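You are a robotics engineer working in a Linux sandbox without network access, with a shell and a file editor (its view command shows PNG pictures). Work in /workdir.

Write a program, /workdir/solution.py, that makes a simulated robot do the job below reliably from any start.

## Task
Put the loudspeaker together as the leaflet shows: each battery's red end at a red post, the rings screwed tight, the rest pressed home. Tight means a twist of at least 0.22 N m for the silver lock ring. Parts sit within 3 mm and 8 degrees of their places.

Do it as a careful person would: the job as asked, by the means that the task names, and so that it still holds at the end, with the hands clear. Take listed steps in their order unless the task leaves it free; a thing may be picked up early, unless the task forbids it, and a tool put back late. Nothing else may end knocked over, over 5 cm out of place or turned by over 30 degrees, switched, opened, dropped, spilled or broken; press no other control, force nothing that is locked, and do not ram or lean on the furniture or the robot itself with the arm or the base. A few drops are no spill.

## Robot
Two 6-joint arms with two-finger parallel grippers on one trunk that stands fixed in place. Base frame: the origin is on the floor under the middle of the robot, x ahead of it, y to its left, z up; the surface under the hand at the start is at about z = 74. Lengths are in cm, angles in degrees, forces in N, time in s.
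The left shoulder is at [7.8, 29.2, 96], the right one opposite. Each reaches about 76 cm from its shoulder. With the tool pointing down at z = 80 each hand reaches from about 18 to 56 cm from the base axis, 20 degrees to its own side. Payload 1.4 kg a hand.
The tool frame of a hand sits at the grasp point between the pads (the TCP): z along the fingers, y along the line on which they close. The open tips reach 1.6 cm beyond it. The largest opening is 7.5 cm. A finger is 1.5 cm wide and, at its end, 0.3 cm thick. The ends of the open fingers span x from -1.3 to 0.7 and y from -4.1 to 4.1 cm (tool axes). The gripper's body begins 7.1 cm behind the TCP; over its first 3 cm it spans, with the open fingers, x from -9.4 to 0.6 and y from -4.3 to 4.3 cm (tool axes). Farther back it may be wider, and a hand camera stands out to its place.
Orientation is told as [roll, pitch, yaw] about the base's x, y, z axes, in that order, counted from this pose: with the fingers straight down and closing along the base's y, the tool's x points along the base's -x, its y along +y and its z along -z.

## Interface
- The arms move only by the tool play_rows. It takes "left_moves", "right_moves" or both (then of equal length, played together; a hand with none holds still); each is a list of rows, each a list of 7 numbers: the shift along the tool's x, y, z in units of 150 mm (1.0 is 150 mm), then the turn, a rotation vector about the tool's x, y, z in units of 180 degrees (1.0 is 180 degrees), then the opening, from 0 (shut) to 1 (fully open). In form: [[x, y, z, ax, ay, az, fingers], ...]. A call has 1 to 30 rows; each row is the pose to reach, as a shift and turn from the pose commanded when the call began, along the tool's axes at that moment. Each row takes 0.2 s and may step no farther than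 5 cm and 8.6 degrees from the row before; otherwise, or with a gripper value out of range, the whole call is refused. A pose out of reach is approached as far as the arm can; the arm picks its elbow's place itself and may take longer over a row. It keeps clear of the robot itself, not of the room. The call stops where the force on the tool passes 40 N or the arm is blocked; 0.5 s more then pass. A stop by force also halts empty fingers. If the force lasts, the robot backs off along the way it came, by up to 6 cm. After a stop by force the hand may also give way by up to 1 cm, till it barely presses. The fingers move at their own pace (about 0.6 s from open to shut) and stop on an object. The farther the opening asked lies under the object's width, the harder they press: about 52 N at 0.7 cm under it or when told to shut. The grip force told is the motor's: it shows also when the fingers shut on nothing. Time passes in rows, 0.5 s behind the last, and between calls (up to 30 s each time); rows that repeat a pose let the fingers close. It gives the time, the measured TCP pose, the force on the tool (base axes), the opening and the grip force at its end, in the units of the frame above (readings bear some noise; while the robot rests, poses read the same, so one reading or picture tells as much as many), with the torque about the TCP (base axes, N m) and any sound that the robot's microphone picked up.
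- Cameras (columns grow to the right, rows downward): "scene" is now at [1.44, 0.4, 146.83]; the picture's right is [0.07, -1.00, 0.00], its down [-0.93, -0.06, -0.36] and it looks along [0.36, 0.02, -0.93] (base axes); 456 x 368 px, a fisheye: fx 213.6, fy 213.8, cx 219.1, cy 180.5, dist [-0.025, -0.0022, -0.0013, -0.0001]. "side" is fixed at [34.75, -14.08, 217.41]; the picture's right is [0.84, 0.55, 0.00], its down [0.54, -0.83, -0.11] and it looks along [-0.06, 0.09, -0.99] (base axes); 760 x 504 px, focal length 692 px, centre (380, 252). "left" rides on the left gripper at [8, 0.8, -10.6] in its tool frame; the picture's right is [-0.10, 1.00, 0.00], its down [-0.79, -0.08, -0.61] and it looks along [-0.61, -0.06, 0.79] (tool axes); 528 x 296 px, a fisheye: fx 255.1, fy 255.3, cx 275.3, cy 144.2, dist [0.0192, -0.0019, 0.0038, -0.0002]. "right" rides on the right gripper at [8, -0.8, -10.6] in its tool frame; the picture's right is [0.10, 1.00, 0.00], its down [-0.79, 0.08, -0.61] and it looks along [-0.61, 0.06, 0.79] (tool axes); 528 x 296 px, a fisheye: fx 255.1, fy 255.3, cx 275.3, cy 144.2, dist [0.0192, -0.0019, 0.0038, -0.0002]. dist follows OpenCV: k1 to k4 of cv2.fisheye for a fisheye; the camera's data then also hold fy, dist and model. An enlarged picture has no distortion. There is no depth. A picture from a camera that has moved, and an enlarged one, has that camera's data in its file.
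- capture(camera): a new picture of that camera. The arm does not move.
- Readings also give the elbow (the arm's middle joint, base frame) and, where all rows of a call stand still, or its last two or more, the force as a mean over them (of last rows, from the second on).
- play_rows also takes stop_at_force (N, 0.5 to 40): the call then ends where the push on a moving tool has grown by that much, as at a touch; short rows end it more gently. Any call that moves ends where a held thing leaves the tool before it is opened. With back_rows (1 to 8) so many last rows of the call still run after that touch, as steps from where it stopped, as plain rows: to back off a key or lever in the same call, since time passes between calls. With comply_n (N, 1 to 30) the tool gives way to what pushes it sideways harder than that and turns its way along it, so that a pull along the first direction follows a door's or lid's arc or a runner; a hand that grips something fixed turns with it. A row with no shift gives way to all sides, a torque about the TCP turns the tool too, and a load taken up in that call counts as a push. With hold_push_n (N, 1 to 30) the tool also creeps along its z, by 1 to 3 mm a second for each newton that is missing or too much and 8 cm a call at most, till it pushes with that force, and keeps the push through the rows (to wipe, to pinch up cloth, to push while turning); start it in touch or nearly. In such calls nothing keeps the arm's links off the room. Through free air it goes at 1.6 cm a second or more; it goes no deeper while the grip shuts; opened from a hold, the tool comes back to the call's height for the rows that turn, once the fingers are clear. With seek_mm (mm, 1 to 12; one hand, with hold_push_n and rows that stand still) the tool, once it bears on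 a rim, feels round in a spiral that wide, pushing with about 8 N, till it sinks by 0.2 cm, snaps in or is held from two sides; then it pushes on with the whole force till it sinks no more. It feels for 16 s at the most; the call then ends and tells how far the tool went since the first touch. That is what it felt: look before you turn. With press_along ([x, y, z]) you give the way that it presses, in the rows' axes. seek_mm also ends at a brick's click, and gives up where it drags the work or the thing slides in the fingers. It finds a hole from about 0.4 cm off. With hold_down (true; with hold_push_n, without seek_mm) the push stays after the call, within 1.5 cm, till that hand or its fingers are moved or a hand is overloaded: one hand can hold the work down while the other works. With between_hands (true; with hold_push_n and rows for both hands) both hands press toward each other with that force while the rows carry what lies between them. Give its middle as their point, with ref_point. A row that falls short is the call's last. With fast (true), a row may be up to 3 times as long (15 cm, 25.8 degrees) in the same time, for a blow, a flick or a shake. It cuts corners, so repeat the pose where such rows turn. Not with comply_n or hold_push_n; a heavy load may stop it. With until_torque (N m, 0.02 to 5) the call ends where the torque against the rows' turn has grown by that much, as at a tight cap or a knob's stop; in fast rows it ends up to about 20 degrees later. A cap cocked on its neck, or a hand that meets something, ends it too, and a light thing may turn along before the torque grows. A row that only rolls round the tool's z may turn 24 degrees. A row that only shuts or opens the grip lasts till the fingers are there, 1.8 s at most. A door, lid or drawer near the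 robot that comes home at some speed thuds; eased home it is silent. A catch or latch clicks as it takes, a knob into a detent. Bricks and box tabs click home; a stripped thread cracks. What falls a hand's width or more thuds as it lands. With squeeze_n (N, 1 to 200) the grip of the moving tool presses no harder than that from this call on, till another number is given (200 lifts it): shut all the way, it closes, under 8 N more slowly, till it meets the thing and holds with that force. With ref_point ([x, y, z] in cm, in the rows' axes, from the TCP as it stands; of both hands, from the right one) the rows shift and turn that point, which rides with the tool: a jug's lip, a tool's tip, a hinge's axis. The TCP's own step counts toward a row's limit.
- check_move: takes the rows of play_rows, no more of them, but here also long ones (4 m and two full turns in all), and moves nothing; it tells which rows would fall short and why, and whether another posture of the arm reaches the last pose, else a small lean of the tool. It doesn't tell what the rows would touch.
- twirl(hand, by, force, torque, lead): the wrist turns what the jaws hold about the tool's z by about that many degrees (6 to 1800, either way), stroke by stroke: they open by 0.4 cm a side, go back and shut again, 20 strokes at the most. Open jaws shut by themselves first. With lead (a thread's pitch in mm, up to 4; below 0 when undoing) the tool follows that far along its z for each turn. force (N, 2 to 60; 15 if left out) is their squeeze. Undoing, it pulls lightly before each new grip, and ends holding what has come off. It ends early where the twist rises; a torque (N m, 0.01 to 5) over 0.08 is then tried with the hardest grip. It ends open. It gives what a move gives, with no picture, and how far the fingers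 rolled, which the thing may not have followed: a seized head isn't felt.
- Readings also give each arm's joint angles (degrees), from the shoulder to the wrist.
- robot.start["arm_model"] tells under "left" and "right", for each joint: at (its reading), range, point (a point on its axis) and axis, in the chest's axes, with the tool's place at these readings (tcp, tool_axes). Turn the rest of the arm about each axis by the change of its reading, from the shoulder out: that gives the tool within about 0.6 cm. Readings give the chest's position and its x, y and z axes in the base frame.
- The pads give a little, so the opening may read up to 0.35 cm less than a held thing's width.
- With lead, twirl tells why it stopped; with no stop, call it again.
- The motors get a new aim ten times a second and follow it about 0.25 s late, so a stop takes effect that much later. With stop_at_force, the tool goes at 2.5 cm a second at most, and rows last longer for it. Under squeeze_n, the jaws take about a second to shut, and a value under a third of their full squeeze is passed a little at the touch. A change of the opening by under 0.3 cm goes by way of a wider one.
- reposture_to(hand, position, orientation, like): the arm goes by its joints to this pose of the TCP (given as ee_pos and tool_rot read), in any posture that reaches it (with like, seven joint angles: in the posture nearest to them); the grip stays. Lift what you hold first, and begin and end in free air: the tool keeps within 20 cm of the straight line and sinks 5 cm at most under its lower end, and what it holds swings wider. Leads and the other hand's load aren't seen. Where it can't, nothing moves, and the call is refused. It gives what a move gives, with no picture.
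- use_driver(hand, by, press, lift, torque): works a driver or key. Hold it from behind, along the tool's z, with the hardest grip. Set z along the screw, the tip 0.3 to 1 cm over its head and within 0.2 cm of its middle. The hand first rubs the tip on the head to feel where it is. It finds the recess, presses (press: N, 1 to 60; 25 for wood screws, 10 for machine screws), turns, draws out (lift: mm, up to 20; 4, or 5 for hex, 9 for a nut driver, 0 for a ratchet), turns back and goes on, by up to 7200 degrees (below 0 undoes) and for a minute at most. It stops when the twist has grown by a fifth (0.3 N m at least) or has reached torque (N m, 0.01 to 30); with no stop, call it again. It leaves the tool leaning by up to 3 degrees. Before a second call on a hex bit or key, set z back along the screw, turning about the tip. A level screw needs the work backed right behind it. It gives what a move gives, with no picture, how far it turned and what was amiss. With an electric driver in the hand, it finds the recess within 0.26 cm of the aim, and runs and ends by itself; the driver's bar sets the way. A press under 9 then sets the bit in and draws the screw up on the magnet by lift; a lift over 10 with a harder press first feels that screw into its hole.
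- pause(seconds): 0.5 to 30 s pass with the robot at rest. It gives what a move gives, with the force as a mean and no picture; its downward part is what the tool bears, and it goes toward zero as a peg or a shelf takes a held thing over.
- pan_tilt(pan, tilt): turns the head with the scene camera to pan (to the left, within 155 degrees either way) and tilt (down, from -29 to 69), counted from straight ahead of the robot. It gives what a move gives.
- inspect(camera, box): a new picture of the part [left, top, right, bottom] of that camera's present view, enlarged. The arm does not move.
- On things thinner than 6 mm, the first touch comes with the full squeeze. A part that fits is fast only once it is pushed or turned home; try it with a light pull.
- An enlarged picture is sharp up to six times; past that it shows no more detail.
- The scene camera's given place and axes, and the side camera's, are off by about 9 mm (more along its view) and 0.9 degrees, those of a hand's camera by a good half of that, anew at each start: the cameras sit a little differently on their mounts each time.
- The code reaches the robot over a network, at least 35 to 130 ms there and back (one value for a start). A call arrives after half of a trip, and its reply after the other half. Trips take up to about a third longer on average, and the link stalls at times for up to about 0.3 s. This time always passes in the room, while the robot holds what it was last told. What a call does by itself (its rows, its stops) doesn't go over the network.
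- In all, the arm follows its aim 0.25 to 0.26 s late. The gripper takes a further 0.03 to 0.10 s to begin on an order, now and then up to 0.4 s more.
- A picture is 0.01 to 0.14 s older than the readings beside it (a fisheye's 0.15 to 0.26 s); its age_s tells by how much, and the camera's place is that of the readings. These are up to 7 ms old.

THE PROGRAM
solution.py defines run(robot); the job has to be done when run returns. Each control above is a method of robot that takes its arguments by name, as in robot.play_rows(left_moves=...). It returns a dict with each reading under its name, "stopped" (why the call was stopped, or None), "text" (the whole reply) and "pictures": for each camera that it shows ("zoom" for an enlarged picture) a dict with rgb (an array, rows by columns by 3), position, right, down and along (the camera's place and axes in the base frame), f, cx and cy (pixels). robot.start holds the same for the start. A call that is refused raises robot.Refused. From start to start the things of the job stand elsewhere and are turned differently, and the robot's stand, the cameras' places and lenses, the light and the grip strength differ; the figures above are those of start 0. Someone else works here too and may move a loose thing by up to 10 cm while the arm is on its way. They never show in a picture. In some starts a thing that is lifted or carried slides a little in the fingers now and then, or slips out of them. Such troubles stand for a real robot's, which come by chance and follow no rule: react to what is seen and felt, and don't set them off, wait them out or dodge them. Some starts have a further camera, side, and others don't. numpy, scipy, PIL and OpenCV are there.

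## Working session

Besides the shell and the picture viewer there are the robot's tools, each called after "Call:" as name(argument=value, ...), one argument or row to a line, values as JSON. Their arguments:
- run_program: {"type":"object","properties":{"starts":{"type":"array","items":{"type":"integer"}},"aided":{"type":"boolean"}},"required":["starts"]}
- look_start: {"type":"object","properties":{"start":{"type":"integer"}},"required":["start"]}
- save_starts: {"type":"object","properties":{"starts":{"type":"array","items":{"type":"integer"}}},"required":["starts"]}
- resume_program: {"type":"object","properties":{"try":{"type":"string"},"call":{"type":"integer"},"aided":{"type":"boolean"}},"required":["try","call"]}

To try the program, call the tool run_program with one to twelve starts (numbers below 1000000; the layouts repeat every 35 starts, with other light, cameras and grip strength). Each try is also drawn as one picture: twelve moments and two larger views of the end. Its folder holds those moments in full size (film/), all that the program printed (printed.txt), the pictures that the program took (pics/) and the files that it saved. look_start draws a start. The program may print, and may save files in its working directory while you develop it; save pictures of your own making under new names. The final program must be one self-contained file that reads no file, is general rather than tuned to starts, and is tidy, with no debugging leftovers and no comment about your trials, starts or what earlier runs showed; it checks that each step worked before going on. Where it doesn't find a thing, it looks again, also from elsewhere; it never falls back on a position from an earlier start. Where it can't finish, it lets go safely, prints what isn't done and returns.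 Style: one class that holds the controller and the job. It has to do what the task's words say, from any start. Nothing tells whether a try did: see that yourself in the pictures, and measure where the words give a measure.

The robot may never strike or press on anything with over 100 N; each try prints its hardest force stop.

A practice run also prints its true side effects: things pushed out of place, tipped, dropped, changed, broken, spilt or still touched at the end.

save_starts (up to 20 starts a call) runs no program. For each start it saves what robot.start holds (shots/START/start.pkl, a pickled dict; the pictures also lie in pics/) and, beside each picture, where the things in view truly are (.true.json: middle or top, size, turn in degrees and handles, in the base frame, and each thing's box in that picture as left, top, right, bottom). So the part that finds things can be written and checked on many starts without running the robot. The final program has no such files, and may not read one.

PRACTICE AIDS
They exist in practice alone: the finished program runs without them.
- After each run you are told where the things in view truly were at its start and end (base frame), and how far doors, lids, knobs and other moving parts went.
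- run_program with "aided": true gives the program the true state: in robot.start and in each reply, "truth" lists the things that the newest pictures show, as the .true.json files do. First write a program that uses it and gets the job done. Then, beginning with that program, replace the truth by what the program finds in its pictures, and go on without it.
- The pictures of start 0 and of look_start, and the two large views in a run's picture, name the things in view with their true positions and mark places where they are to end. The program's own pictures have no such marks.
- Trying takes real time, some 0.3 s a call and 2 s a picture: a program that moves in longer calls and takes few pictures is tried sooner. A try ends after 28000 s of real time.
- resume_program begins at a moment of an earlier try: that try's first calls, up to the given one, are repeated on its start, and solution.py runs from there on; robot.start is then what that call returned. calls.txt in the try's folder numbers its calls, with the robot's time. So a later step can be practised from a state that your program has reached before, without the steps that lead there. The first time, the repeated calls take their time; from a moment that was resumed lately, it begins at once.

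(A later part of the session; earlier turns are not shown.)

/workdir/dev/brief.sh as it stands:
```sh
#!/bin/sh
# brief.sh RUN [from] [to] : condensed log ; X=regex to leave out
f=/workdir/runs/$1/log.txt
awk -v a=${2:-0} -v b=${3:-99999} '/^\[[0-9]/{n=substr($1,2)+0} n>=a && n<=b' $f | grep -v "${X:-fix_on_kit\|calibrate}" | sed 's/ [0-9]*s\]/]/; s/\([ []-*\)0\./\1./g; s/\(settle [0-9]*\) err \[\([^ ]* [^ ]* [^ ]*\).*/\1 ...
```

```bash
cd /workdir; cat src/50_controller.py
```

```text
# ---------------------------------------------------------------- the controller and the job

ROW_UNITS = np.repeat([15, np.pi], 3)


class Setback(Exception):
    """A step did not work out; the job looks again and tries anew."""


class Stopped(Setback):
    """The robot ended a move before its end."""


def read_pose(reply, hand):
    pose = shift(reply[hand + '_ee_pos'])
    pose[:3, :3] = Rotation.from_euler('xyz', reply[hand + '_tool_rot'], degrees=True).as_matrix()
    return pose @ TOOL_DOWN


def new_arm(hand, start):
    pose, lens = read_pose(start, hand), start['pictures'][hand]
    return Record(name=hand, lens=lens, mount=inverse(pose) @ view_of(lens).pose, gains=np.ones(3, np.float32),
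                  command=pose, unchecked=np.inf, joints=read_joints(start, hand), told=start[hand + '_joint angles'],
                  way=np.ones(6, int), extra_lead=np.zeros((2, 6)),
                  errors=np.zeros(len(ERROR_SPREAD)), doubt=np.diag(ERROR_SPREAD ** 2),
                  opening=7.5, width=7.5, held=None, parked=False, mishaps=[])


def lead_of(arm, joints, way):
    """How far the command has to be ahead of joints that move in these directions."""
    return way * friction(joints) + arm.extra_lead[(way + 1) // 2, range(6)]


def learn_lead(arm, goal, moved):
    """Corrects the leads of the joints that moved by what they fell short of a goal."""
    arm.extra_lead[(arm.way + 1) // 2, range(6)] += moved * LEARNING * (goal - arm.joints).clip(-0.6, 0.6)
    arm.extra_lead = arm.extra_lead.clip(-1, 1)


def idle_aim(arm):
    """The command under which no joint strains against its friction."""
    return arm.joints + arm.extra_lead.mean(0)


def new_thing(kind, pose, spread=None):
    """A thing on the bench: loose with the covariance of its pose, or else seated.  `grip` is its pose in a hand."""
    return Record(kind=kind, pose=pose, spread=spread, seated=spread is None, grip=None, width=0.0, snapped=False)


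class Assembler:
    def __init__(self, robot):
        self.robot = robot
        self.arms = [new_arm(hand, robot.start) for hand in SIDES]
        self.ground = np.full(MAP_SIZE, MAT, np.float32)
        self.maps = relief(self.ground, [])
        self.head = self.case = None
        self.things, self.steps, self.doubted, self.twists = [], [], [], []
        self.sounds, self.clock = '', 0.0

    # ------------------------------------------------------------ moving

    def note(self, reply):
        """Takes the readings of a reply into the state of both arms."""
        for arm in self.arms:
            joints = read_joints(reply, arm.name)
            travel, arm.joints = np.abs(joints - arm.joints).sum(), joints
            keep = np.ones(len(ERROR_SPREAD))
            keep[REMAINDER] = np.exp(-(travel / 50) ** 2 - 0.02 * min(travel, 1))
            arm.errors *= keep
            arm.doubt = arm.doubt * np.outer(keep, keep) + np.diag((1 - keep ** 2) * ERROR_SPREAD ** 2)
            arm.width, arm.told = reply[arm.name + '_width'], reply[arm.name + '_joint angles']
            if reply['stopped']:
                arm.command, arm.unchecked = read_pose(reply, arm.name), np.inf
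        self.sounds, self.clock = self.sounds + str(reply.get('heard') or ''), reply['t']
        return reply

    def send(self, arm, commands, openings=None, **options):
        """Plays commanded poses, dividing long steps.  Tells whether they all ran."""
        steps, last = [], arm.command
        for pose, opening in zip(commands, openings or [arm.opening] * len(commands)):
            distance, degrees = apart(last, pose)
            count = int(max(distance / 4.8, degrees / 8.2)) + 1
            steps += [(between(last, pose, (k + 1) / count), opening) for k in range(count)]
            last = pose
        while steps:
            rows = []
            while steps and len(rows) < 30:
                row = untwist(inverse(arm.command) @ steps[0][0]) / ROW_UNITS
                if rows and (length(row[3:]) > 0.9 or length(row[3:] - rows[-1][3:6]) > 8.5 / 180):
                    break
                last, arm.opening = steps.pop(0)
                rows.append([*row.tolist(), min(max(float(arm.opening) / 7.5, 0.0), 1.0)])
            arm.command, arm.unchecked = last, arm.unchecked + 1
            reply = self.note(self.robot.play_rows(**{arm.name + '_moves': rows}, **options))
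            if reply['stopped'] or 'out of reach' in reply['text']:
                arm.command, arm.unchecked = read_pose(reply, arm.name), np.inf
                return False
        return True

    def aim(self, arm, aims, openings=None, **options):
        """Commands joint angles, one set a row."""
        if not self.send(arm, forward(arm.name, np.array(aims)), openings, **options):
            raise Stopped('the arm was stopped')

    def drive(self, arm, path, rest=2, free=True):
        """Takes the joints through readings, leading each by its friction, which it learns in free air."""
        aim, at, run = idle_aim(arm), arm.joints, np.zeros(6)
        aims = []
        for goal in path:
            moving = np.abs(goal - at) > 0.03
            way = np.where(moving, np.sign(goal - at), arm.way).astype(int)
            run = run * (way == arm.way) + moving * np.abs(goal - at)
            arm.way, at = way, np.where(moving, goal, at)
            aim = np.where(moving, at + lead_of(arm, at, way), aim)
            aims.append(aim)
        arm.parked = False
        self.aim(arm, aims + aims[-1:] * rest)
        if free:
            learn_lead(arm, at, run > 0.8 * RUN_UP)

    def follow(self, arm, path, rest=2, free=True):
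        """Takes the true tool through poses."""
        self.drive(arm, [read_joints_for(arm, pose) for pose in path], rest, free)

    def line(self, arm, goal, speed):
        """Poses from the tool's present one straight to `goal`, at so many cm a second."""
        start = true_tool(arm)
        distance, degrees = apart(start, goal)
        count = int(max(distance, degrees / 4) / (0.2 * speed)) + 1
        return [between(start, goal, (k + 1) / count) for k in range(count)]

    def stroke(self, arm, step):
        """Turns some joints by small angles.  They back off first, since a joint at rest sticks."""
        moving, goal = step != 0, arm.joints + step
        effects = joint_effects(arm, true_tool(arm)[:3, 3])
        arm.way = np.where(moving & (np.abs(effects[2]) > 0.03), -np.sign(effects[2]), arm.way).astype(int)
        aim = np.where(moving, goal + lead_of(arm, goal, arm.way), idle_aim(arm))
        back = aim - moving * arm.way * (1.3 * (2 * friction(goal) + RUN_UP) + (step * arm.way).clip(0) / 2)
        self.aim(arm, [back, aim, aim])
        learn_lead(arm, goal, moving)

    def settle(self, arm, goal, across, upward, degrees=1.5, point=(0, 0, 1.5), tries=6):
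        """Brings a point of the tool to rest at its place in `goal`, within the given tolerances.

        Sideways the aim is the arc on which the shoulder alone would lower the point.
        """
        if apart(true_tool(arm), goal)[0] > 0.9 or apart(true_tool(arm), goal)[1] > 3.5:
            self.follow(arm, self.line(arm, goal, 3.0))
        for attempt in range(tries + 1):
            tool = true_tool(arm)
            effects = joint_effects(arm, apply(tool, point))
            scale = np.diag(1 / np.r_[across, across, upward, np.radians(np.broadcast_to(degrees, 3))])
            scale[:2, 2] = -effects[:2, 1] / effects[2, 1] / across
            miss, effects = scale @ motion_between(point, tool, goal), scale @ effects
            worst = max(length(miss[:2]), abs(miss[2]), length(miss[3:]))
            if worst < 1 + attempt / 10 or attempt == tries:
                return attempt
            self.stroke(arm, fewest_joints(effects, miss))

    def lower(self, arm, depth):
        """Lets the tool down by the shoulder alone, so that the other joints keep their aim."""
        step = -np.eye(6)[1] * depth / joint_effects(arm, true_tool(arm)[:3, 3])[2, 1]
        self.drive(arm, [arm.joints + step * share for share in (0.4, 0.7, 1)], rest=1, free=False)

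    def bear(self, arm, goal, point, force, depth=0.0, sways=((0, 0, 0),) * 3):
        """Pushes a point of the tool down its line in `goal`: by `depth`, and by winding up the soft joints.

        Each sway is a row with a sideways force and a torque about the vertical added.
        Gives the height of the point over its place in `goal`.
        """
        height = (apply(true_tool(arm), point) - apply(goal, point))[2]
        pose = shift(0, 0, height - depth) @ goal
        step, effects = read_joints_for(arm, pose) - arm.joints, joint_effects(arm, apply(pose, point))
        back, forth = (lead_of(arm, arm.joints, np.full(6, way)) for way in (-1, 1))
        aims = []
        for x, y, torque in sways:
            push = step + np.degrees(np.array([x / 100, y / 100, -force / 100, 0, 0, torque]) @ effects) / STIFFNESS
            aims.append(idle_aim(arm) + push + (forth - back) / 2 * np.tanh(2 * push / friction(arm.joints)))
        self.aim(arm, [(solve_joints(arm.name, arm.command) + aims[0]) / 2] + aims[1:])
        return (apply(true_tool(arm), point) - apply(goal, point))[2] + GIVE * force

    def ease(self, arm):
        """Takes all push off the tool where it stands."""
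        command = forward(arm.name, idle_aim(arm))
        self.send(arm, [between(arm.command, command, share) for share in (0.35, 0.7, 1, 1)])

    def raised(self, arm, pose, lift):
        """A pose so much higher, drawn in toward the shoulder as far as the arm needs for that."""
        inward = unit((pose[:3, 3] - [6, 30 * SIDES[arm.name], 0]) * [-1, -1, 0])
        for pull in np.arange(0, 15, 0.5):
            higher = shift(lift * Z + pull * inward) @ pose
            if true_joints_for(arm, higher)[2] - max(arm.errors[2], 0) > JOINT_LOW[2] + 4:
                break
        return higher

    def travel(self, arm, goal):
        """Takes the hand, and what it holds, over everything in the way to a pose."""
        self.renew_command(arm)
        start, end = true_joints(arm), true_joints_for(arm, goal)
        shares = np.linspace(0, 1, int(np.abs(end - start).max() / 4.5) + 2)
        poses = shift(arm.errors[BASE]) @ forward(arm.name, start + np.outer(shares, end - start))
        points = np.vstack(hand_points(arm, 0.0, round(arm.width, 0)))
        if arm.held:
            points = np.vstack([points, apply(arm.held.grip, shape_of(arm.held.kind).specks)])
        needed = poses[:, 2, 3] - gaps(self.maps[-1], poses, points)
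        needed = ndimage.maximum_filter1d(needed, 3)
        needed = np.minimum(np.maximum.accumulate(needed), np.maximum.accumulate(needed[::-1])[::-1])
        path = [self.raised(arm, pose, max(0, height - pose[2, 3])) for pose, height in zip(poses, needed)]
        rise = self.line(arm, path[0], 10) + path[:1] if needed[0] > poses[0, 2, 3] + 0.3 else []
        count = int(apart(path[-1], goal)[0] / 1.5) + 1
        sink = [between(path[-1], goal, k / count) for k in range(count + 1)]
        arm.extra_lead *= np.exp(-np.abs(end - start).sum() / 150)
        self.follow(arm, rise + path[1:] + sink)

    def renew_command(self, arm):
        """Sets the commanded pose outright after a stop or many calls, since rows only add to it."""
        if arm.unchecked > 12:
            angles = Rotation.from_matrix((arm.command @ TOOL_DOWN)[:3, :3]).as_euler('xyz', degrees=True)
            try:
                reply = self.robot.reposture_to(hand=arm.name, position=arm.command[:3, 3].tolist(),
                                                orientation=angles.tolist(), like=list(arm.told))
            except self.robot.Refused:
                return
            arm.unchecked = 0
            self.note(reply)

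    def set_jaws(self, arm, *openings, **options):
        for _ in range(3):
            if self.send(arm, [arm.command] * (len(openings) + 1), [*openings, openings[-1]], **options):
                return

    def snap_heard(self):
        return self.sounds.rfind('snap') > self.sounds.rfind('pop')

    def park(self, arm):
        if not arm.parked:
            side = SIDES[arm.name]
            self.travel(arm, shift(23, 42 * side, 97) @ tool_attitude(30 * side, 0))
            arm.parked = True

    def engage(self, arm):
        """Clears the table of the other arm."""
        for other in self.arms:
            if other is not arm:
                self.park(other)

    def withdraw(self, arm, distance):
        """Takes the hand straight away from what it touched."""
        tool = true_tool(arm)
        goal = self.raised(arm, shift(distance * way_out(tool)) @ tool, 0)
        self.follow(arm, self.line(arm, goal, 4.0), rest=1)

    def remap(self, without=None):
        """Makes the height maps anew.  Round a thing that is left out, the ground counts as no lower than its foot."""
        ground = self.ground.copy()
        if without and without.grip is None and not without.seated:
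            row, column = map(int, cells_of(middle_of(without)))
            near = ground[max(row - 40, 0):row + 40, max(column - 40, 0):column + 40]
            np.maximum(near, min(apply(without.pose, shape_of(without.kind).points)[:, 2].min(), MAT), near)
        self.maps = relief(ground, [t for t in self.things if t is not without and t.grip is None])

    # ------------------------------------------------------------ looking with the hands

    def hand_view(self, arm, point, radius, subject=None):
        """An enlarged picture round a point, in the tool's frame.

        The gripper and the platform are masked, and so is whatever stands before the thing that is its subject.
        """
        local = apply(inverse(true_tool(arm) @ arm.mount), point)
        box = zoom_box(arm.lens, local, np.arctan(radius / length(local)), 88)
        view = seen_from(view_of(self.robot.inspect(camera=arm.name, box=box)['pictures']['zoom']), arm.mount)
        view.image *= arm.gains
        screens = [thing for thing in self.things if subject and thing is not subject and thing.grip is None]
        depth = length(local) - (0.8 * shape_of(subject.kind).radius if subject else 0)
        view.usable -= covered(seen_from(view, true_tool(arm) @ arm.mount), screens, depth)
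        mask_convex(view, gripper_pieces(arm.width), 3)
        return view

    def calibrate_mount(self, arm, opening):
        """Finds where the camera sits on the hand from the outline of the fingers."""
        self.set_jaws(arm, opening)
        view = self.hand_view(arm, true_tool(arm)[:3, 3], 4.8)
        view.usable[:] = 1
        edges = finger_edges(arm.width)
        guesses = [shift(unit(arm.mount[:3, 3]) * d) for d in np.arange(-2, 2.1, 0.5)]
        fits = [fit_pose(view, lambda eye: edges, guess, covariance(0.6, 0.5), 0.2, prior=np.eye(4))
                for guess in search_pose(view, lambda eye: edges, guesses, (0, 0, 0), 4, 1.5, 0.05)[:3]]
        fit = max(fits, key=lambda fit: fit.merit)
        if fit.support > 0.75:
            arm.mount = inverse(fit.pose) @ arm.mount
        return fit.support > 0.75

    def hand_spread(self, arm, point):
        effects = error_effects(arm, point)
        return effects @ arm.doubt @ effects.T + covariance(0.03, 0.1)

    def absorb(self, arm, fit, expected, pivot, spread):
        """Shares what a fit differs from the expected pose between the arm's errors and the thing's pose."""
        point = apply(expected, pivot)
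        effects, total = error_effects(arm, point), self.hand_spread(arm, point) + spread
        relative = inverse(true_tool(arm)) @ fit.pose
        gain = arm.doubt @ effects.T
        arm.errors = arm.errors - gain @ np.linalg.solve(total, motion_between(pivot, expected, fit.pose))
        arm.doubt = arm.doubt - gain @ fit.information @ np.linalg.inv(np.eye(6) + total @ fit.information) @ gain.T
        if not spread.any():
            arm.errors[REMAINDER] += motion_between((0, 0, 0), true_tool(arm), expected @ inverse(relative))
        return true_tool(arm) @ relative

    def fix_on_kit(self, arm, view, point):
        """Corrects the hand's pose by where the picture shows the case and what is seated in it."""
        view = seen_from(view, view.pose)
        if arm.held:
            mask_convex(view, [apply(arm.held.grip, shape_of(arm.held.kind).specks)], 4)
        view.pose = true_tool(arm) @ arm.mount
        eye, into = view.pose[:3, 3], inverse(self.case.pose)
        bodies, screens = ([(shape_of(t.kind), into @ t.pose) for t in self.things
                            if t.grip is None and t.seated == seated] for seated in (True, False))
        edges_at, pivot = edge_source(bodies, screens), apply(into, point)
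        spread = self.hand_spread(arm, point)
        doubt = np.sqrt(np.trace(spread[:3, :3]))
        fit = fit_pose(view, edges_at, self.case.pose, spread, min(0.1 + doubt, 0.4), pivot)
        if fit.support < 0.78 or doubt > 0.5:
            guesses = [shift(point + unit(eye - point) * d) @ turn(eye - point, a) @ shift(-point) @ self.case.pose
                       for a in np.array([0, -1, 1, -2, 2]) * min(2 * doubt, 3) for d in np.array([0, -1, 1]) * min(doubt, 1.2)]
            starts = search_pose(view, edges_at, guesses, pivot, 13, min(1 + 2 * doubt, 5), 0.15)[:3]
            fit = max(fit, best_fit(view, edges_at, [fit.pose, *starts], spread, 0.3, pivot, self.case.pose),
                      key=lambda fit: fit.merit)
        if fit.support < 0.58:
            return False
        self.absorb(arm, fit, self.case.pose, pivot, np.zeros((6, 6)))
        return True

    def locate_hand(self, arm, view, point):
        if not self.fix_on_kit(arm, view, point):
            raise Setback('the case is not recognised')

    def calibrate(self, arm):
        """Learns an arm's errors from a few looks at the case."""
        if not any(self.calibrate_mount(arm, opening) for opening in (4.0, 2.5, 5.5)):
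            print(f'The {arm.name} fingers are not recognised; trusting the place given for the camera.')
        middle, side = self.case.pose[:3, 3], SIDES[arm.name]
        for ahead, aside, yaw, tilt in (-6, 3, 10, 35), (-9, 12, -30, 15), (-7, 8, -70, 30):
            self.travel(arm, self.raised(arm, shift(middle + [ahead, aside * side, 12]) @ tool_attitude(yaw * side, tilt), 0))
            view = self.hand_view(arm, middle, 13)
            if self.fix_on_kit(arm, view, middle):
                arm.gains = arm.gains * balance(seen_from(view, true_tool(arm) @ arm.mount), self.case.pose) ** 0.7
        self.park(arm)

    def fit_in_hand(self, arm, view, search):
        thing, shape = arm.held, shape_of(arm.held.kind)
        edges_at, pivot = edge_source([(shape, np.eye(4))], backdrop=AIR), apply(inverse(thing.grip), Z)
        spread = covariance((0.15, 0.08, 0.15), (2, 4, 3))
        fit = fit_pose(view, edges_at, thing.grip, spread, 0.15, pivot)
        if search and fit.support < 0.75:
            guesses = [thing.grip] + [shift(Z) @ turn(axis, degrees) @ shift(-Z) @ thing.grip
                                      for axis, steps in ((Y, (8, 16, 26, 38)), (Z, (8, 16, 26)), (X, (10, 20)))
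                                      for step in steps for degrees in (-step, step)]
            starts = search_pose(view, edges_at, guesses, pivot, min(shape.radius, 7), 1.0, 0.06)[:3]
            fit = best_fit(view, edges_at, [fit.pose, *starts], spread * 4, 0.15, pivot, thing.grip, 0.75)
        return fit

    def fix_in_hand(self, arm):
        """Measures how the held part sits in the fingers."""
        thing, shape = arm.held, shape_of(arm.held.kind)
        if arm.width < thing.width - 0.6:
            raise Setback(f'the {thing.kind} is not in the hand')
        view = self.hand_view(arm, apply(true_tool(arm) @ thing.grip, shape.middle), shape.radius + 0.6, thing)
        fit = self.fit_in_hand(arm, view, True)
        if hardly_seen(thing.kind, fit):
            return
        if fit.support < 0.42:
            raise Setback(f'the {thing.kind} does not sit in the fingers as it should')
        thing.grip = fit.pose

    def fix_on_thing(self, arm, thing, anew=False):
        """Measures where a loose part lies before the hand; `anew` also tries the other ways it might lie."""
        kind, shape, point = thing.kind, shape_of(thing.kind), middle_of(thing)
        total = self.hand_spread(arm, point) + thing.spread
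        doubt = min(np.sqrt(np.trace(total[:3, :3])), 1.2)
        view = self.hand_view(arm, point, shape.radius + 1 + 2 * doubt, thing)
        view.pose = true_tool(arm) @ arm.mount
        others, sight = [t for t in self.things if t.seated], unit(point - view.pose[:3, 3])

        def refined(starts, prior, spread):
            fit = best_fit(view, part_edges(kind, starts[0], others), starts, spread, 0.2, shape.middle, prior, 0.75)
            fit.merit -= oddness(kind, fit.pose)
            return judged(view, kind, fit)

        starts = [thing.pose]
        if anew or doubt > 0.3:
            poses = [shift(sight * doubt * step) @ thing.pose for step in (0, -0.6, 0.6, -1.3, 1.3)]
            starts += likely_poses(view, kind, poses, 1 + 2 * doubt, others, 1)
        fit = refined(starts, thing.pose, total)
        if anew and fit.merit < 0.85:
            centre = apply(fit.pose, shape.middle) if fit.merit > 0.4 else point
            poses = [shift(centre) @ pose for pose in resting_poses(kind)] + leanings(kind, fit.pose, min(18, 60 / shape.radius))
            for pose in likely_poses(view, kind, poses, 1 + 2 * doubt, others, 3):
                prior = shift(point - apply(pose, shape.middle)) @ pose
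                other = refined([pose], prior, total + covariance(0.3, 8))
                if other.merit > fit.merit + 0.03:
                    fit, thing.pose, thing.spread = other, prior, covariance(0.5, 10)
        if anew and len(PARTS[kind].rests) > 2:
            prior = turned_over(kind, thing.pose)
            other = refined([turned_over(kind, fit.pose)], prior, total + covariance(0.1, 3))
            if evidence(view, kind, other.pose, others) > evidence(view, kind, fit.pose, others) + 0.2 + 0.02 * fit.length:
                fit, thing.pose = other, prior
        if hardly_seen(kind, fit):
            if anew:
                raise Setback(f'the {kind} is hidden from the hand')
            return
        if (fit.merit if anew else fit.support) < 0.42:
            self.doubted.append((kind, point))
            raise Setback(f'the {kind} is not where it was')
        thing.pose = self.absorb(arm, fit, thing.pose, shape.middle, thing.spread)
        thing.spread = np.linalg.inv(np.linalg.inv(thing.spread) + fit.information) + covariance(0.05, 0.5)
```

```bash
cd /workdir; cat src/40_survey.py; cat dev/debug.py
```

```text
# ---------------------------------------------------------------- recognising parts

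HUES = {TEAL: (185, 22, 0.22), BLUE: (227, 16, 0.1), PURPLE: (265, 18, 0.22), RED: (2, 12, 0.38),
        ORANGE: (25, 11, 0.3), YELLOW: (48, 11, 0.42)}
CLEAREST_FIRST = 'baffle', 'battery', 'bumper', 'board', 'grille', 'woofer', 'ring', 'knob', 'tweeter', 'tube'
FLAT_KINDS = 'ring', 'grille'
PLATFORM = box_corners((5, PLATFORM_FRONT), (-44, 44), (80, PLATFORM_TOP))
STEP = 0.25
PLAN_GRID = np.stack(np.meshgrid(np.arange(12, 88, STEP), np.arange(-62, 62, STEP), [MAT + 0.4], indexing='ij'), -1)[:, :, 0]


def balance(view, case):
    """The gains that give the mat round the case its usual colour in a view."""
    spots = [(x, y, 0) for x in range(-14, 7) for y in range(-20, 21) if abs(x) > 4 or abs(y) > 13]
    pixels = project(view, apply(case, spots))[None]
    colours = sample(view.image, pixels)[sample(view.usable, pixels, 0) > 0.99]
    level = np.median(colours / colours.sum(1, keepdims=True), 0) * np.percentile(colours.sum(1), 70)
    return (PALETTE[GROUND] / level).astype(np.float32)


def colour_maps(image, with_glare=True):
    """For each colour of the palette, where a balanced picture shows it."""
    hue, saturation, value = cv2.split(cv2.cvtColor(image, cv2.COLOR_RGB2HSV))
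    maps = np.zeros((len(PALETTE),) + hue.shape, np.float32)
    for colour, (middle, half, least) in HUES.items():
        maps[colour] = (np.abs(wrap(hue - middle)) < half) & (saturation > least)
    glare = ((value - 225) / 25).clip(0, 0.7) * (saturation < 0.3)
    plain = 1 - maps.max(0) * (value > 50) * (saturation > 0.33)
    maps = np.maximum(maps, glare * with_glare)
    maps[DARK] = ((140 - value) / 40).clip(0, 1) * plain - (1 - plain) * (value > 110)
    maps[LIGHT], maps[METAL] = plain * (value / 80).clip(0, 1), plain
    return maps


def slide_colours(patch, maps, shape, pose, margin):
    """The share of a model's picture that has the right colour, for every shift of it."""
    half = shape.radius * patch.f / length(apply(pose, shape.middle) - patch.pose[:3, 3])
    steps = np.linspace(-half, half, 26)
    pixels = np.stack(np.meshgrid(steps, steps), -1).reshape(-1, 2) + project(patch, apply(pose, shape.middle))
    into = inverse(pose)
    colours = cast(shape, apply(into, patch.pose[:3, 3]), sight_lines(patch, pixels) @ into[:3, :3].T)
    pixels, colours = pixels[colours != AIR], colours[colours != AIR]
    weights = np.where(colours == METAL, 0.3, 1) / np.sqrt(np.bincount(colours)[colours])
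    return slide(maps, colours, pixels, weights / weights.sum(), margin)


def resting_poses(kind, step=None):
    """The ways in which a part can lie on a flat top, with its middle at the origin."""
    spec, shape = PARTS[kind], shape_of(kind)
    lies = [turn(X, tilt) for tilt in spec.rests] + [turn(Y, 90)] * (len(spec.spins) == 2)
    return [turn(Z, bearing) @ lie @ shift(-shape.middle) for lie in lies
            for bearing in range(0, 360 if abs(lie[2, 2]) < 0.99 else 360 // len(spec.spins),
                                 step or min(15, int(45 / shape.radius)))]


def nearest_rest(kind, pose):
    """The resting pose that is turned least from a pose."""
    return min(resting_poses(kind, 5), key=lambda rest: deviation(kind, rest, pose)[2])


def tilted(kind, pose, axis, degrees):
    return motion_about(apply(pose, shape_of(kind).middle), np.r_[0, 0, 0, unit(axis) * np.radians(degrees)]) @ pose


def leanings(kind, pose, degrees):
    return [tilted(kind, pose, turn(Z, bearing)[:3, 0], degrees) for bearing in range(0, 360, 90)]


def turned_over(kind, pose):
    return tilted(kind, pose, pose[:3, 0], 180)


def grounded(kind, pose, heights, direction=-Z):
    """The pose moved along a direction as far as the part can go without sinking into a height map."""
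    poses = np.array([shift(direction * distance) @ pose for distance in np.arange(7, -9, -0.04)])
    points = shape_of(kind).points
    return poses[(gaps(heights, poses, points[::len(points) // 600 + 1]) > -0.02).argmax()]


def unevenness(kind, pose, heights):
    return np.ptp(heights[cells_of(apply(pose, shape_of(kind).specks))])


def part_edges(kind, pose, others, backdrop=GROUND):
    """The edge source of a part at about this pose among other things."""
    shape, middle = shape_of(kind), apply(pose, shape_of(kind).middle)
    screens = [(shape_of(t.kind), inverse(pose) @ t.pose) for t in others
               if length(middle_of(t) - middle) < shape_of(t.kind).radius + shape.radius + 1]
    return edge_source([(shape, np.eye(4))], screens, backdrop)


def barred(things, origins, directions):
    """Which rays meet one of the things."""
    met = np.zeros(len(directions), bool)
    for thing in things:
        into = inverse(thing.pose)
        met |= cast(shape_of(thing.kind), apply(into, origins), directions @ into[:3, :3].T) != AIR
    return met


def covered(view, things, depth):
    """Where in a view the robot's platform stands in the way, or one of the things nearer than `depth`."""
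    rows, columns = view.usable.shape
    grid = np.stack(np.meshgrid(np.arange(4, columns, 8), np.arange(4, rows, 8)), -1)
    eye, lines = view.pose[:3, 3], sight_lines(view, grid.reshape(-1, 2))
    distance = (PLATFORM_TOP - eye[2]) / np.minimum(lines[:, 2], -1e-3)
    hidden = (distance > 0) & (eye[0] + distance * lines[:, 0] < PLATFORM_FRONT + 0.3)
    hidden |= barred(things, eye + depth * lines, -lines)
    hidden = ndimage.binary_dilation(hidden.reshape(grid.shape[:2]))
    return cv2.resize(hidden.astype(np.float32), (columns, rows))


def evidence(view, kind, pose, others):
    """The length of edge that speaks for a pose at close sight, less what speaks against it."""
    edges_at = part_edges('bumper with seam' if kind == 'bumper' else kind, pose, others)
    fit = fit_pose(view, edges_at, pose, covariance(0.05, 0.5), 0.05, shape_of(kind).middle)
    return (fit.support - 0.25) * fit.length - 6 * oddness(kind, pose)


def hardly_seen(kind, fit):
    return fit.length < 1.8 * shape_of(kind).radius


def judged(view, kind, fit):
    """A fit with the share of the right colours added to its merit."""
    shape = shape_of(kind)
    patch = look_at(view, apply(fit.pose, shape.middle), shape.radius + 0.3, shape.radius / 30)
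    maps = np.where(patch.usable > 0.99, colour_maps(patch.image), 0.5)
    fit.colour = float(slide_colours(patch, maps, shape, fit.pose, 0)[0, 0])
    fit.merit += 0.5 * (fit.colour - 1) - 0.3 * max(0.0, 0.6 - fit.share)
    return fit


def likely_poses(view, kind, poses, doubt, others, count):
    """The few unlike poses that match a picture best, each swung about the camera by up to `doubt` cm."""
    shape, eye = shape_of(kind), view.pose[:3, 3]
    step = 0.06 + shape.radius / 80
    patch = look_at(view, apply(poses[0], shape.middle), shape.radius + doubt + 1, step)
    edges, margin = edge_maps(patch), int(doubt / step)
    colours = np.where(patch.usable > 0.99, colour_maps(patch.image), np.float32(0.3))
    found = []
    for pose in poses:
        scores = slide_edges(patch, edges, moved_edges(part_edges(kind, pose, others), pose, eye), margin)
        scores += 0.3 * slide_colours(patch, colours, shape, pose, margin)
        row, column = np.unravel_index(scores.argmax(), scores.shape)
        line = sight_lines(patch, patch.centre + [column - margin, row - margin])
        found.append((scores.max(), shift(eye) @ swing(patch.pose[:3, 2], line) @ shift(-eye) @ pose))
    kept = []
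    for _, pose in sorted(found, key=lambda item: -item[0]):
        new_rest = all(abs(pose[2, 2] - other[2, 2]) > 0.2 for other in kept)
        if new_rest or (len(kept) < count and all(apart(pose, other)[1] > 25 for other in kept)):
            kept.append(pose)
    return kept


def oddness(kind, pose):
    """What it counts against a pose that the part is not in its usual attitude."""
    degrees = abs(angle(pose[:3, 2], Z) - PARTS[kind].rests[0])
    return 0.05 * round(degrees / 100 + 0.1) + 0.15 * (kind in FLAT_KINDS and 40 < degrees < 140)


def recognise(view, kind, point, doubt, heights, others):
    """The best fit of a part that rests somewhere near a point."""
    shape, sight = shape_of(kind), unit(point - view.pose[:3, 3])

    def refined(pose, tilt, enough=0.0):
        pose, spread = grounded(kind, pose, heights, sight), covariance(0.4, (tilt, tilt, 8))
        fit = best_fit(view, part_edges(kind, pose, others), [pose], spread, 0.25, shape.middle, pose, enough)
        fit.pose, fit.tilt = grounded(kind, fit.pose, heights, sight), tilt
        fit.merit -= oddness(kind, fit.pose)
        return judged(view, kind, fit)

    poses = [shift(point) @ pose for pose in resting_poses(kind)]
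    fits = [refined(pose, 1.5) for pose in likely_poses(view, kind, poses, doubt, others, 3)]
    for fit in sorted(fits, key=lambda fit: -fit.merit)[:2]:
        if fit.merit > 0.25 and unevenness(kind, fit.pose, widened(heights, 0.4)) > 0.3:
            leaning = likely_poses(view, kind, leanings(kind, fit.pose, min(20, 70 / shape.radius)), 0.6, others, 2)
            fits += [refined(pose, 10) for pose in [fit.pose, *leaning]]
    fits += [refined(fit.pose, fit.tilt, 0.85) for fit in sorted(fits, key=lambda fit: -fit.merit)[:2] if fit.merit > 0.45]
    return max(fits, key=lambda fit: fit.merit)


def inset(view, point):
    """How far a point lies inside a picture, in pixels."""
    pixel = project(view, point)
    return np.minimum(pixel, np.array(view.usable.shape[::-1]) - pixel).min(-1)


def plan_view(views):
    """The bench as seen from straight above, and where it is in view."""
    image, best = np.zeros(PLAN_GRID.shape, np.float32), np.zeros(PLAN_GRID.shape[:2])
    for view in views:
        pixels = project(view, PLAN_GRID)
        merit = inset(view, PLAN_GRID) * (sample(view.usable, pixels, 0) > 0.99)
        image[merit > best] = sample(cv2.GaussianBlur(view.image, (0, 0), 0.8), pixels)[merit > best]
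        best = np.maximum(best, merit)
    return image, best > 0


def peaks(values, radius, count):
    """The points of the plan view at which values form the clearest spots of about this radius."""
    sigma = 0.6 * radius / STEP
    xx, yy, xy = (ndimage.gaussian_filter(values.astype(np.float32), sigma, order) for order in ((2, 0), (0, 2), (1, 1)))
    spots = -(xx + yy) / 2 - 0.9 * np.hypot((xx - yy) / 2, xy)
    tops = np.argwhere((spots == ndimage.maximum_filter(spots, int(3 * sigma))) & (spots > 0.03 * spots.max()))
    return [PLAN_GRID[tuple(top)] for top in tops[np.argsort(-spots[tuple(tops.T)])][:count]]


def likely_places(views, kind, allowed):
    """Where the part's colours show, or for a colourless part, where there are curved edges."""
    image, seen = plan_view(views)
    marks = PARTS[kind].marks
    if marks:
        values = sum(colour_maps(image, False)[mark].clip(0) * (0.3 if mark == DARK else 1) for mark in marks)
        values = ndimage.median_filter(values, min(9, int(0.55 * shape_of(kind).radius / STEP)))
    else:
        values = np.sqrt(cv2.cornerMinEigenVal(contrast_scale(image).mean(2), 5).clip(0))
        seen = ndimage.binary_erosion(seen, iterations=4)
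    return peaks(values * seen * allowed, 0.7 * shape_of(kind).radius, 10)


def leaflet_foot(views, case):
    """The frame, x pointing away, of the dark line on which the leaflet leans behind the case."""
    grey = contrast_scale(plan_view(views)[0]).mean(2)
    ridge = np.minimum(np.roll(grey, 3, 0), np.roll(grey, -3, 0)) - grey
    yaws = np.arange(-15, 15.1, 0.5)
    lines = [case @ shift(x, 0, 0) @ turn(Z, yaw) for x in np.arange(10, 26, STEP) for yaw in yaws]

    def darkness(lines, spots):
        points = np.array([apply(line, np.outer(spots, Y)) for line in lines])
        return sample(ridge, ((points - PLAN_GRID[0, 0]) / STEP)[..., 1::-1])

    strength = np.percentile(darkness(lines, np.arange(-12, 12.1)), 35, axis=1)
    near = (strength >= 0.6 * strength.max()).argmax()
    line = lines[near + strength[near:near + 3 * len(yaws)].argmax()]
    lines = [line @ shift(0, y, 0) for y in range(-14, 15)]
    return lines[darkness(lines, np.arange(-LEAFLET, LEAFLET)).clip(0, strength.max()).mean(1).argmax()]


def ground_map(case, leaflet):
    """Heights of the table and of what is fixed round the jig: mat, part stands, trays and leaflet."""
    cells = np.stack(np.meshgrid(*map(np.arange, MAP_SIZE), indexing='ij'), -1)
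    points = np.dstack([(cells + 0.5) * CELL + MAP_CORNER, np.zeros(MAP_SIZE)])
    x, y, _ = np.moveaxis(apply(inverse(case), points), -1, 0)
    ground = np.full(MAP_SIZE, TABLE, np.float32)
    for (near, far), (inner, outer), top in FIXTURES:
        ground[(x > near) & (x < far) & (np.abs(y) >= inner) & (np.abs(y) < outer)] = MAT + top
    behind, aside, _ = np.moveaxis(apply(inverse(leaflet), points), -1, 0)
    return np.maximum(ground, (TABLE + (3 * behind + 1).clip(0, 30)) * (np.abs(aside) < LEAFLET + 1.5)).astype(np.float32)


# ======== development only
import time, pickle, os, traceback, zlib, base64
np.set_printoptions(precision=2, suppress=True, linewidth=250)
DBG = Record(n=0, truth=[], t=0, t0=time.time(), calls=0, cpu=time.process_time(), job=None, last={}, keep=False)
LOGF, JLOG = open('log.txt', 'w'), open('joints.txt', 'w')
_print = print
def say(*a):
    s = ' '.join(map(str, a))
    while '  ' in s: s = s.replace('  ', ' ')
    _print(f'[{DBG.calls} {DBG.t:.0f}s]', s.replace('[ ', '[').replace(' ]', ']'), file=LOGF, flush=True)
def print(*a): say('PRINT', *a)
def deg(six): return np.r_[six[:3], np.degrees(six[3:])]
def attitude(T): return f'lean {np.degrees(np.arcsin(-T[2, 0])):.0f} roll {np.degrees(np.arcsin(T[2, 1])):.0f} yaw {wrap(heading(T[:3, 1]) - 90):.0f}'
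class Spy:
    def __init__(s, robot):
        s.r = robot; s.Refused = robot.Refused; s.start = dict(robot.start)
        if 'left_ee_pos' not in s.start: s.start.update(s.pause(seconds=.5))
    def __getattr__(s, name):
        def call(**k):
            if time.time() - DBG.t0 > CFG.get('limit', 1e9): say('PRINT time limit'); raise SystemExit
            try: r = getattr(s.r, name)(**k)
            except s.Refused as e:
                DBG.calls += 1; say('  !! refused', name, str(e)[:200]); raise
            DBG.calls += 1; DBG.t = r.get('t', DBG.t)
            if 'left_ee_pos' in r: DBG.last = r
            if r.get('truth'): DBG.truth = r['truth']
            for line in r['text'].split('\n'):
                if any(w in line for w in ('heard', 'out of reach', 'stopped')): say('  !!', line[:160])
            return r
        return call
def overlay(view, edges_at, pose, tag):
    im = (255 * (view.image[..., ::-1].clip(0, 255) / 255) ** .7).astype(np.uint8).copy()
    im[view.usable < .5] //= 2
    e = moved_edges(edges_at, pose, view.pose[:3, 3]); keep, px, n, w = project_edges(view, e)
    for u in px[::2]: cv2.circle(im, (int(u[0] * 16), int(u[1] * 16)), 8, (0, 0, 255), -1, cv2.LINE_AA, 4)
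    cv2.putText(im, tag, (3, 14), 0, .5, (0, 255, 255)); return im
_fit = fit_pose; FITS = [[]]
def fit_pose(view, edges_at, *a, **k):
    r = _fit(view, edges_at, *a, **k)
    if len(FITS) > 1: FITS[-1].append((r, view, edges_at))
    return r
def watch(name, text, before=lambda *a, **k: None, picture=False):
    old = getattr(Assembler, name)
    def new(self, *a, **k):
        FITS.append([]); b = before(self, *a, **k); line = ''; out = None
        try:
            out = old(self, *a, **k)
            try: line = text(self, b, out, *a, **k)
            except Exception: line = 'LOGERR ' + traceback.format_exc()[-300:]
            return out
        except Setback as e: line = 'X'; raise
        finally:
            fits = FITS.pop()
            if picture and fits:
                r, view, edges_at = max(fits, key=lambda f: f[0].merit); DBG.n += 1
                line = f'#{DBG.n} sup {r.support:.2f} m {r.merit:.2f}/{len(fits)} ' + line
                cv2.imwrite(f'f{DBG.n:03d}.jpg', overlay(view, edges_at, r.pose, f'{DBG.n} c{DBG.calls} {name} {r.support:.2f}'))
            if line: say(name, line)
    setattr(Assembler, name, new)
def world():
    c = DBG.job.case.pose
    return shift(round((c[0, 3] - 2.2) / 5) * 5 + 2.2, round((c[1, 3] - .2) / 5) * 5 + .2, MAT) @ inverse(c)
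def truth_of(kind, near):
    c = [t for t in DBG.truth if kind in t['name']]; near = apply(world(), near)
    return min(c, key=lambda t: length(np.array(t['centre']) - near)) if c else None
def true_off(kind, near, point=None):
    t = truth_of(kind, near)
    return f"T {np.array(t['centre']) - apply(world(), near if point is None else point)} tilt {t['tilt']} yaw {t['yaw']}" if t else 'T-'
def rel(p): return apply(inverse(DBG.job.case.pose), p).round(1)
def fread(arm): return np.array(DBG.last.get(arm.name + '_ft_force')).round(0)
watch('calibrate_mount', lambda s, b, o, arm, op: f'{arm.name} {arm.mount[:3, 3]}', picture=True)
watch('calibrate', lambda s, b, o, arm: f'{arm.name} {arm.errors[:15]} gains {arm.gains}')
watch('fix_on_kit', lambda s, b, o, arm, *a: f'{arm.name} {"" if o else "FAILED"} jump {deg(motion_between((0, 0, 1.5), b, true_tool(arm)))}', lambda s, arm, *a: true_tool(arm), True)
watch('fix_in_hand', lambda s, b, o, arm: f'{arm.held.kind} w {arm.width} change {deg(motion_between(shape_of(arm.held.kind).middle, b, arm.held.grip))}', lambda s, arm: arm.held.grip, True)
watch('fix_on_thing', lambda s, b, o, arm, t, **k: f'{t.kind} change {deg(motion_between(shape_of(t.kind).middle, b, inverse(true_tool(arm)) @ t.pose))} tilt {angle(t.pose[:3, 2], Z):.0f} {true_off(t.kind, middle_of(t))}',
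      lambda s, arm, t, **k: inverse(true_tool(arm)) @ t.pose, True)
def _obs(s, b, o, arm, seat):
    t = arm.held; m = shape_of(t.kind).middle; pose = true_tool(arm) @ t.grip
    return f'OFF {deg(motion_between(m, seat, pose))} ' + true_off(t.kind, apply(pose, m), apply(seat, m))
watch('observe', _obs, picture=True)
watch('settle', lambda s, b, o, arm, goal, *a, **k: f'{o} err {deg(motion_between(a[3] if len(a) > 3 else (0, 0, 1.5), goal, true_tool(arm)))}')
watch('bear', lambda s, b, o, arm, goal, point, force, *a: f'{force:.0f}N {"SWAY" * (len(a) > 1)} h {o:.2f} off {motion_between(point, goal, true_tool(arm))[:2]} F {fread(arm)}')
def _plan(p): return f'{p.arm.name} cost {p.cost:.1f} w {p.width} {"final" if p.final else "STOPOVER"}{" ROUGH" * p.way.grasps.rough} from {rel(middle_of(p.thing))} tilt {angle(p.thing.pose[:3, 2], Z):.0f} pick {attitude(p.thing.pose @ p.spin @ p.grasp)} place {p.place is not None and attitude(p.place @ p.grasp)}'
watch('choose', lambda s, b, o, *a: _plan(o) + f' cpu {time.process_time() - b:.0f}', lambda *a: time.process_time())
watch('pick', lambda s, b, o, plan: 'None' if o is None else _plan(o))
watch('measure_seated', lambda s, b, o, arm, t, seat: f'{t.kind} {np.array(o)} snapped {t.snapped} {true_off(t.kind, apply(seat, shape_of(t.kind).middle))}', picture=True)
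watch('put_down', lambda s, b, o, arm, pose: f'done at {rel(pose[:3, 3])} tilt {angle(pose[:3, 2], Z):.0f} {attitude(true_tool(arm))}')
watch('renew_command', lambda s, b, o, arm: f'{arm.name} after {b[1]} moved {arm.joints - b[0]}' * bool(np.abs(arm.joints - b[0]).max() > .3), lambda s, arm: (arm.joints.copy(), arm.unchecked))
watch('survey', lambda s, b, o, k: f'{k} {[rel(middle_of(t)) for t in s.loose(k)]} cpu {time.process_time() - b:.0f}', lambda *a: time.process_time())
watch('press_plan', lambda s, b, o, *a: f'{o.arm.name} {o.cost:.1f} {attitude(o.tool)}')
watch('screw_plan', lambda s, b, o, *a: f'{o.arm.name} {o.cost:.1f} n {len(o.tools)} {attitude(o.tools[0])} .. {attitude(o.tools[-1])}' if np.isfinite(o.cost) else 'inf')
def _ringT(s, arm): return true_off('ring', apply(true_tool(arm), FINGERTIP), s.case.pose[:3, 3] + [0, 0, 4.75])
watch('turn_ring', lambda s, b, o, arm, tools: f'{len(tools)} twist {o:.2f} F {fread(arm)} M {DBG.last.get(arm.name + "_moment")} ' + _ringT(s, arm))
watch('tighten', lambda s, b, o, arm, tool, c, w: f'{o} wanted {w:.2f}')
def _found(s, b, o, *a, **k):
    out = []
    for t in s.things:
        if not t.seated:
            u = truth_of(t.kind, middle_of(t)); d = length(np.array(u['centre']) - apply(world(), middle_of(t))) if u else 99
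            if d > .5 or (t.kind != 'battery' and abs(u['tilt'] - angle(t.pose[:3, 2], Z)) > 8): out.append(f'WRONG {t.kind} {rel(middle_of(t))} d {d:.1f} tilt {angle(t.pose[:3, 2], Z):.0f}/{u and u["tilt"]}')
    return f'missing {[k for k in PARTS if s.missing(k)]} ' + ' | '.join(out) * bool(DBG.truth)
watch('search_bench', _found)
watch('find_case', lambda s, b, o: f'{s.case.pose[:3, 3]} yaw {heading(s.case.pose[:3, 0]):.1f} gains {s.head.gains}', picture=True)
watch('inspect_speaker', lambda s, b, o: f'{o}')
_aim = Assembler.aim
def aim(self, arm, aims, *a, **k):
    b = arm.joints.copy()
    try: return _aim(self, arm, aims, *a, **k)
    finally: _print(DBG.calls, arm.name[0], traceback.extract_stack(limit=2)[0].name, len(aims), 'from', b, 'first', np.array(aims[0]) - b, 'aim', np.array(aims[-1]) - b, 'got', arm.joints - b, 'F', fread(arm), file=JLOG, flush=True)
Assembler.aim = aim
def dump(job, name):
    state = {k: v for k, v in vars(job).items() if k not in ('robot', 'maps')}
    open(name, 'wb').write(zlib.compress(pickle.dumps((DBG.calls, DBG.n, state))))
_fit_part = Assembler.fit_part
def fit_part(self, kind, seat):
    i = [k for k, (_, s) in enumerate(self.steps) if s is seat][0]
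    dump(self, f'state{i}.pkl'); say(f'===== STEP {i} {kind} real {time.time() - DBG.t0:.0f} cpu {time.process_time() - DBG.cpu:.0f}')
    if i >= CFG.get('stop', 99): raise SystemExit
    return _fit_part(self, kind, seat)
Assembler.fit_part = fit_part
CFG = {}
def run(robot):
    spy = Spy(robot)
    try:
        if 'state' in CFG:
            job = Assembler.__new__(Assembler); DBG.calls, DBG.n, state = pickle.loads(zlib.decompress(base64.b64decode(CFG['state'])))
            vars(job).update(state); job.robot = spy; job.remap(); job.prepare = lambda: None; job.note(spy.start)
        else: job = Assembler(spy)
        DBG.job = job
        CFG.get('main', Assembler.assemble)(job)
    except SystemExit: pass
    except Exception: say('CRASH', traceback.format_exc()); _print('CRASH')
    say(f'END real {time.time() - DBG.t0:.0f} cpu {time.process_time() - DBG.cpu:.0f}')
```

```bash
cd /workdir; ls runs | tail -14; ls runs/019_start3 | head -20; dev/brief.sh 019_start3 0 125 | head -90
```

```text
018_start0
018_start9
019_start10
019_start12
019_start14
019_start15
019_start17
019_start18
019_start19
019_start2
019_start3
019_start4
019_start6
019_start7
calls.txt
f001.jpg
f002.jpg
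f003.jpg
f004.jpg
f005.jpg
f006.jpg
f007.jpg
f008.jpg
f009.jpg
f010.jpg
f011.jpg
f012.jpg
f013.jpg
f014.jpg
f015.jpg
f016.jpg
f017.jpg
f018.jpg
f019.jpg
[8] find_case #1 sup .82 m .82/4 [61.64 -1.38 75.1] yaw -.6 gains [.9 .86 .88]
[11] search_bench missing [] WRONG grille [-22.5 -28.2 .6] d .6 tilt 28/19 | WRONG tube [6.2 7.8 1.3] d .6 tilt 26/0
[31] fix_on_thing #10 sup .86 m .73/22 tube change [-.1 -.05 -.03 .03 -6.46 .39] tilt 20 T [.59 .05 -.29] tilt 0 yaw 127.0
[33] fix_on_thing #11 sup .34 m .19/2 X
[33] pick X
[33] PRINT Setback: the tube is not where it was.
[41] search_bench missing [] WRONG grille [-22.5 -28.2 .6] d .6 tilt 28/19 | WRONG tube [1. -11.5 1.5] d 20.1 tilt 97/0
[41] survey tube [array([1. , -11.5, 1.5])] cpu 21
[41] ===== STEP 0 battery real 611 cpu 134
[41] choose left cost 18.1 w 1.8 final from [-18.1 12.1 .9] tilt 89 pick lean 31 roll 0 yaw -14 place lean 28 roll 20 yaw -91 cpu 2
[43] fix_on_thing #12 sup .86 m .78/6 battery change [1.06 -.01 .44 -.76 -.65 -.98] tilt 88 T [.16 -.05 .23] tilt 0 yaw -13.0
[46] fix_on_thing #13 sup .81 m .80/2 battery change [-.04 .11 .03 .01 .8 .02] tilt 88 T [.16 -.06 .22] tilt 0 yaw -13.0
[47] settle 1 -.23 .18 -.24
[48] settle 0 -.06 .04 -.02
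[51] fix_in_hand #14 sup .69 m .68/11 battery w 1.69 change [.13 -. -.16 .08 1.63 -.17]
[51] pick left cost 19.6 w 1.8 final from [-18.3 12.2 .7] tilt 88 pick lean 32 roll 0 yaw -13 place lean 28 roll 20 yaw -91
[54] fix_in_hand #15 sup .75 m .74/5 battery w 1.69 change [.2 .02 -.26 -.15 .41 .02]
[54] observe #17 sup .79 m .79/1 OFF [-.55 .59 2.29 .51 .85 -.11] T [-.5 .28 2.1] tilt 20 yaw -90.0
[60] settle 5 . .04 -.05
[61] observe #19 sup .77 m .77/1 OFF [.26 -.09 2.18 -1.08 -1.08 .02] T [.3 -.32 2.] tilt 21 yaw -90.0
[67] settle 6 .02 .01 -.48
[68] observe #21 sup .76 m .76/1 OFF [.12 .06 1.85 -.77 -.75 .21] T [.1 -.22 1.7] tilt 21 yaw -90.0
[70] settle 2 -. -.01 -.14
[71] observe #23 sup .76 m .75/1 OFF [.28 -.01 2.03 -.8 -1.23 -.] T [.3 -.22 1.9] tilt 22 yaw -90.0
[73] bear 0N h 1.71 off [.35 -.15] F [-8. 4. 2.]
[74] bear 2N h 1.68 off [.22 -.03] F [-11. 4. 4.]
[75] bear 1N SWAY h 1.71 off [-.17 -.73] F [-2. . 2.]
[77] observe #25 sup .82 m .82/1 OFF [-.48 -.94 1.74 -.54 -.04 -1.27] T [-.5 -1.22 1.6] tilt 21 yaw -91.0
[79] renew_command left after 26 moved [.01 -1.47 .38 -2.86 .01 -.01]
[85] settle 6 -.28 .11 -.54
[86] observe #27 sup .78 m .78/1 OFF [-.4 .1 1.82 .59 -.25 .] T [-.4 -.12 1.7] tilt 21 yaw -90.0
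[92] settle 6 -.36 .03 -.53
[93] observe #29 sup .79 m .79/1 OFF [.39 -.18 1.76 -.09 -2.29 .09] T [.4 -.42 1.6] tilt 22 yaw -90.0
[99] settle 6 .03 .06 .02
[100] observe #31 sup .83 m .82/1 OFF [.33 .08 2.2 .5 -2.06 .73] T [.3 -.12 2.1] tilt 22 yaw -89.0
[103] observe #33 sup .64 m .64/1 OFF [-.03 .27 .88 1.19 -.81 .8] T [-. -.02 .7] tilt 21 yaw -89.0
[107] measure_seated #35 sup .81 m .75/5 battery [.18 .91 .65] snapped False T [.1 -.02 .7] tilt 8 yaw -90.0
[107] press_plan left 9.8 lean 50 roll 15 yaw -91
[107] press_plan right inf lean 60 roll 12 yaw -99
[117] settle 6 -.51 .15 -.73
[119] bear 0N h -1.39 off [-.45 .15] F [6. -. 2.]
[122] measure_seated X
[122] PRINT Setback: the case is not recognised.
```

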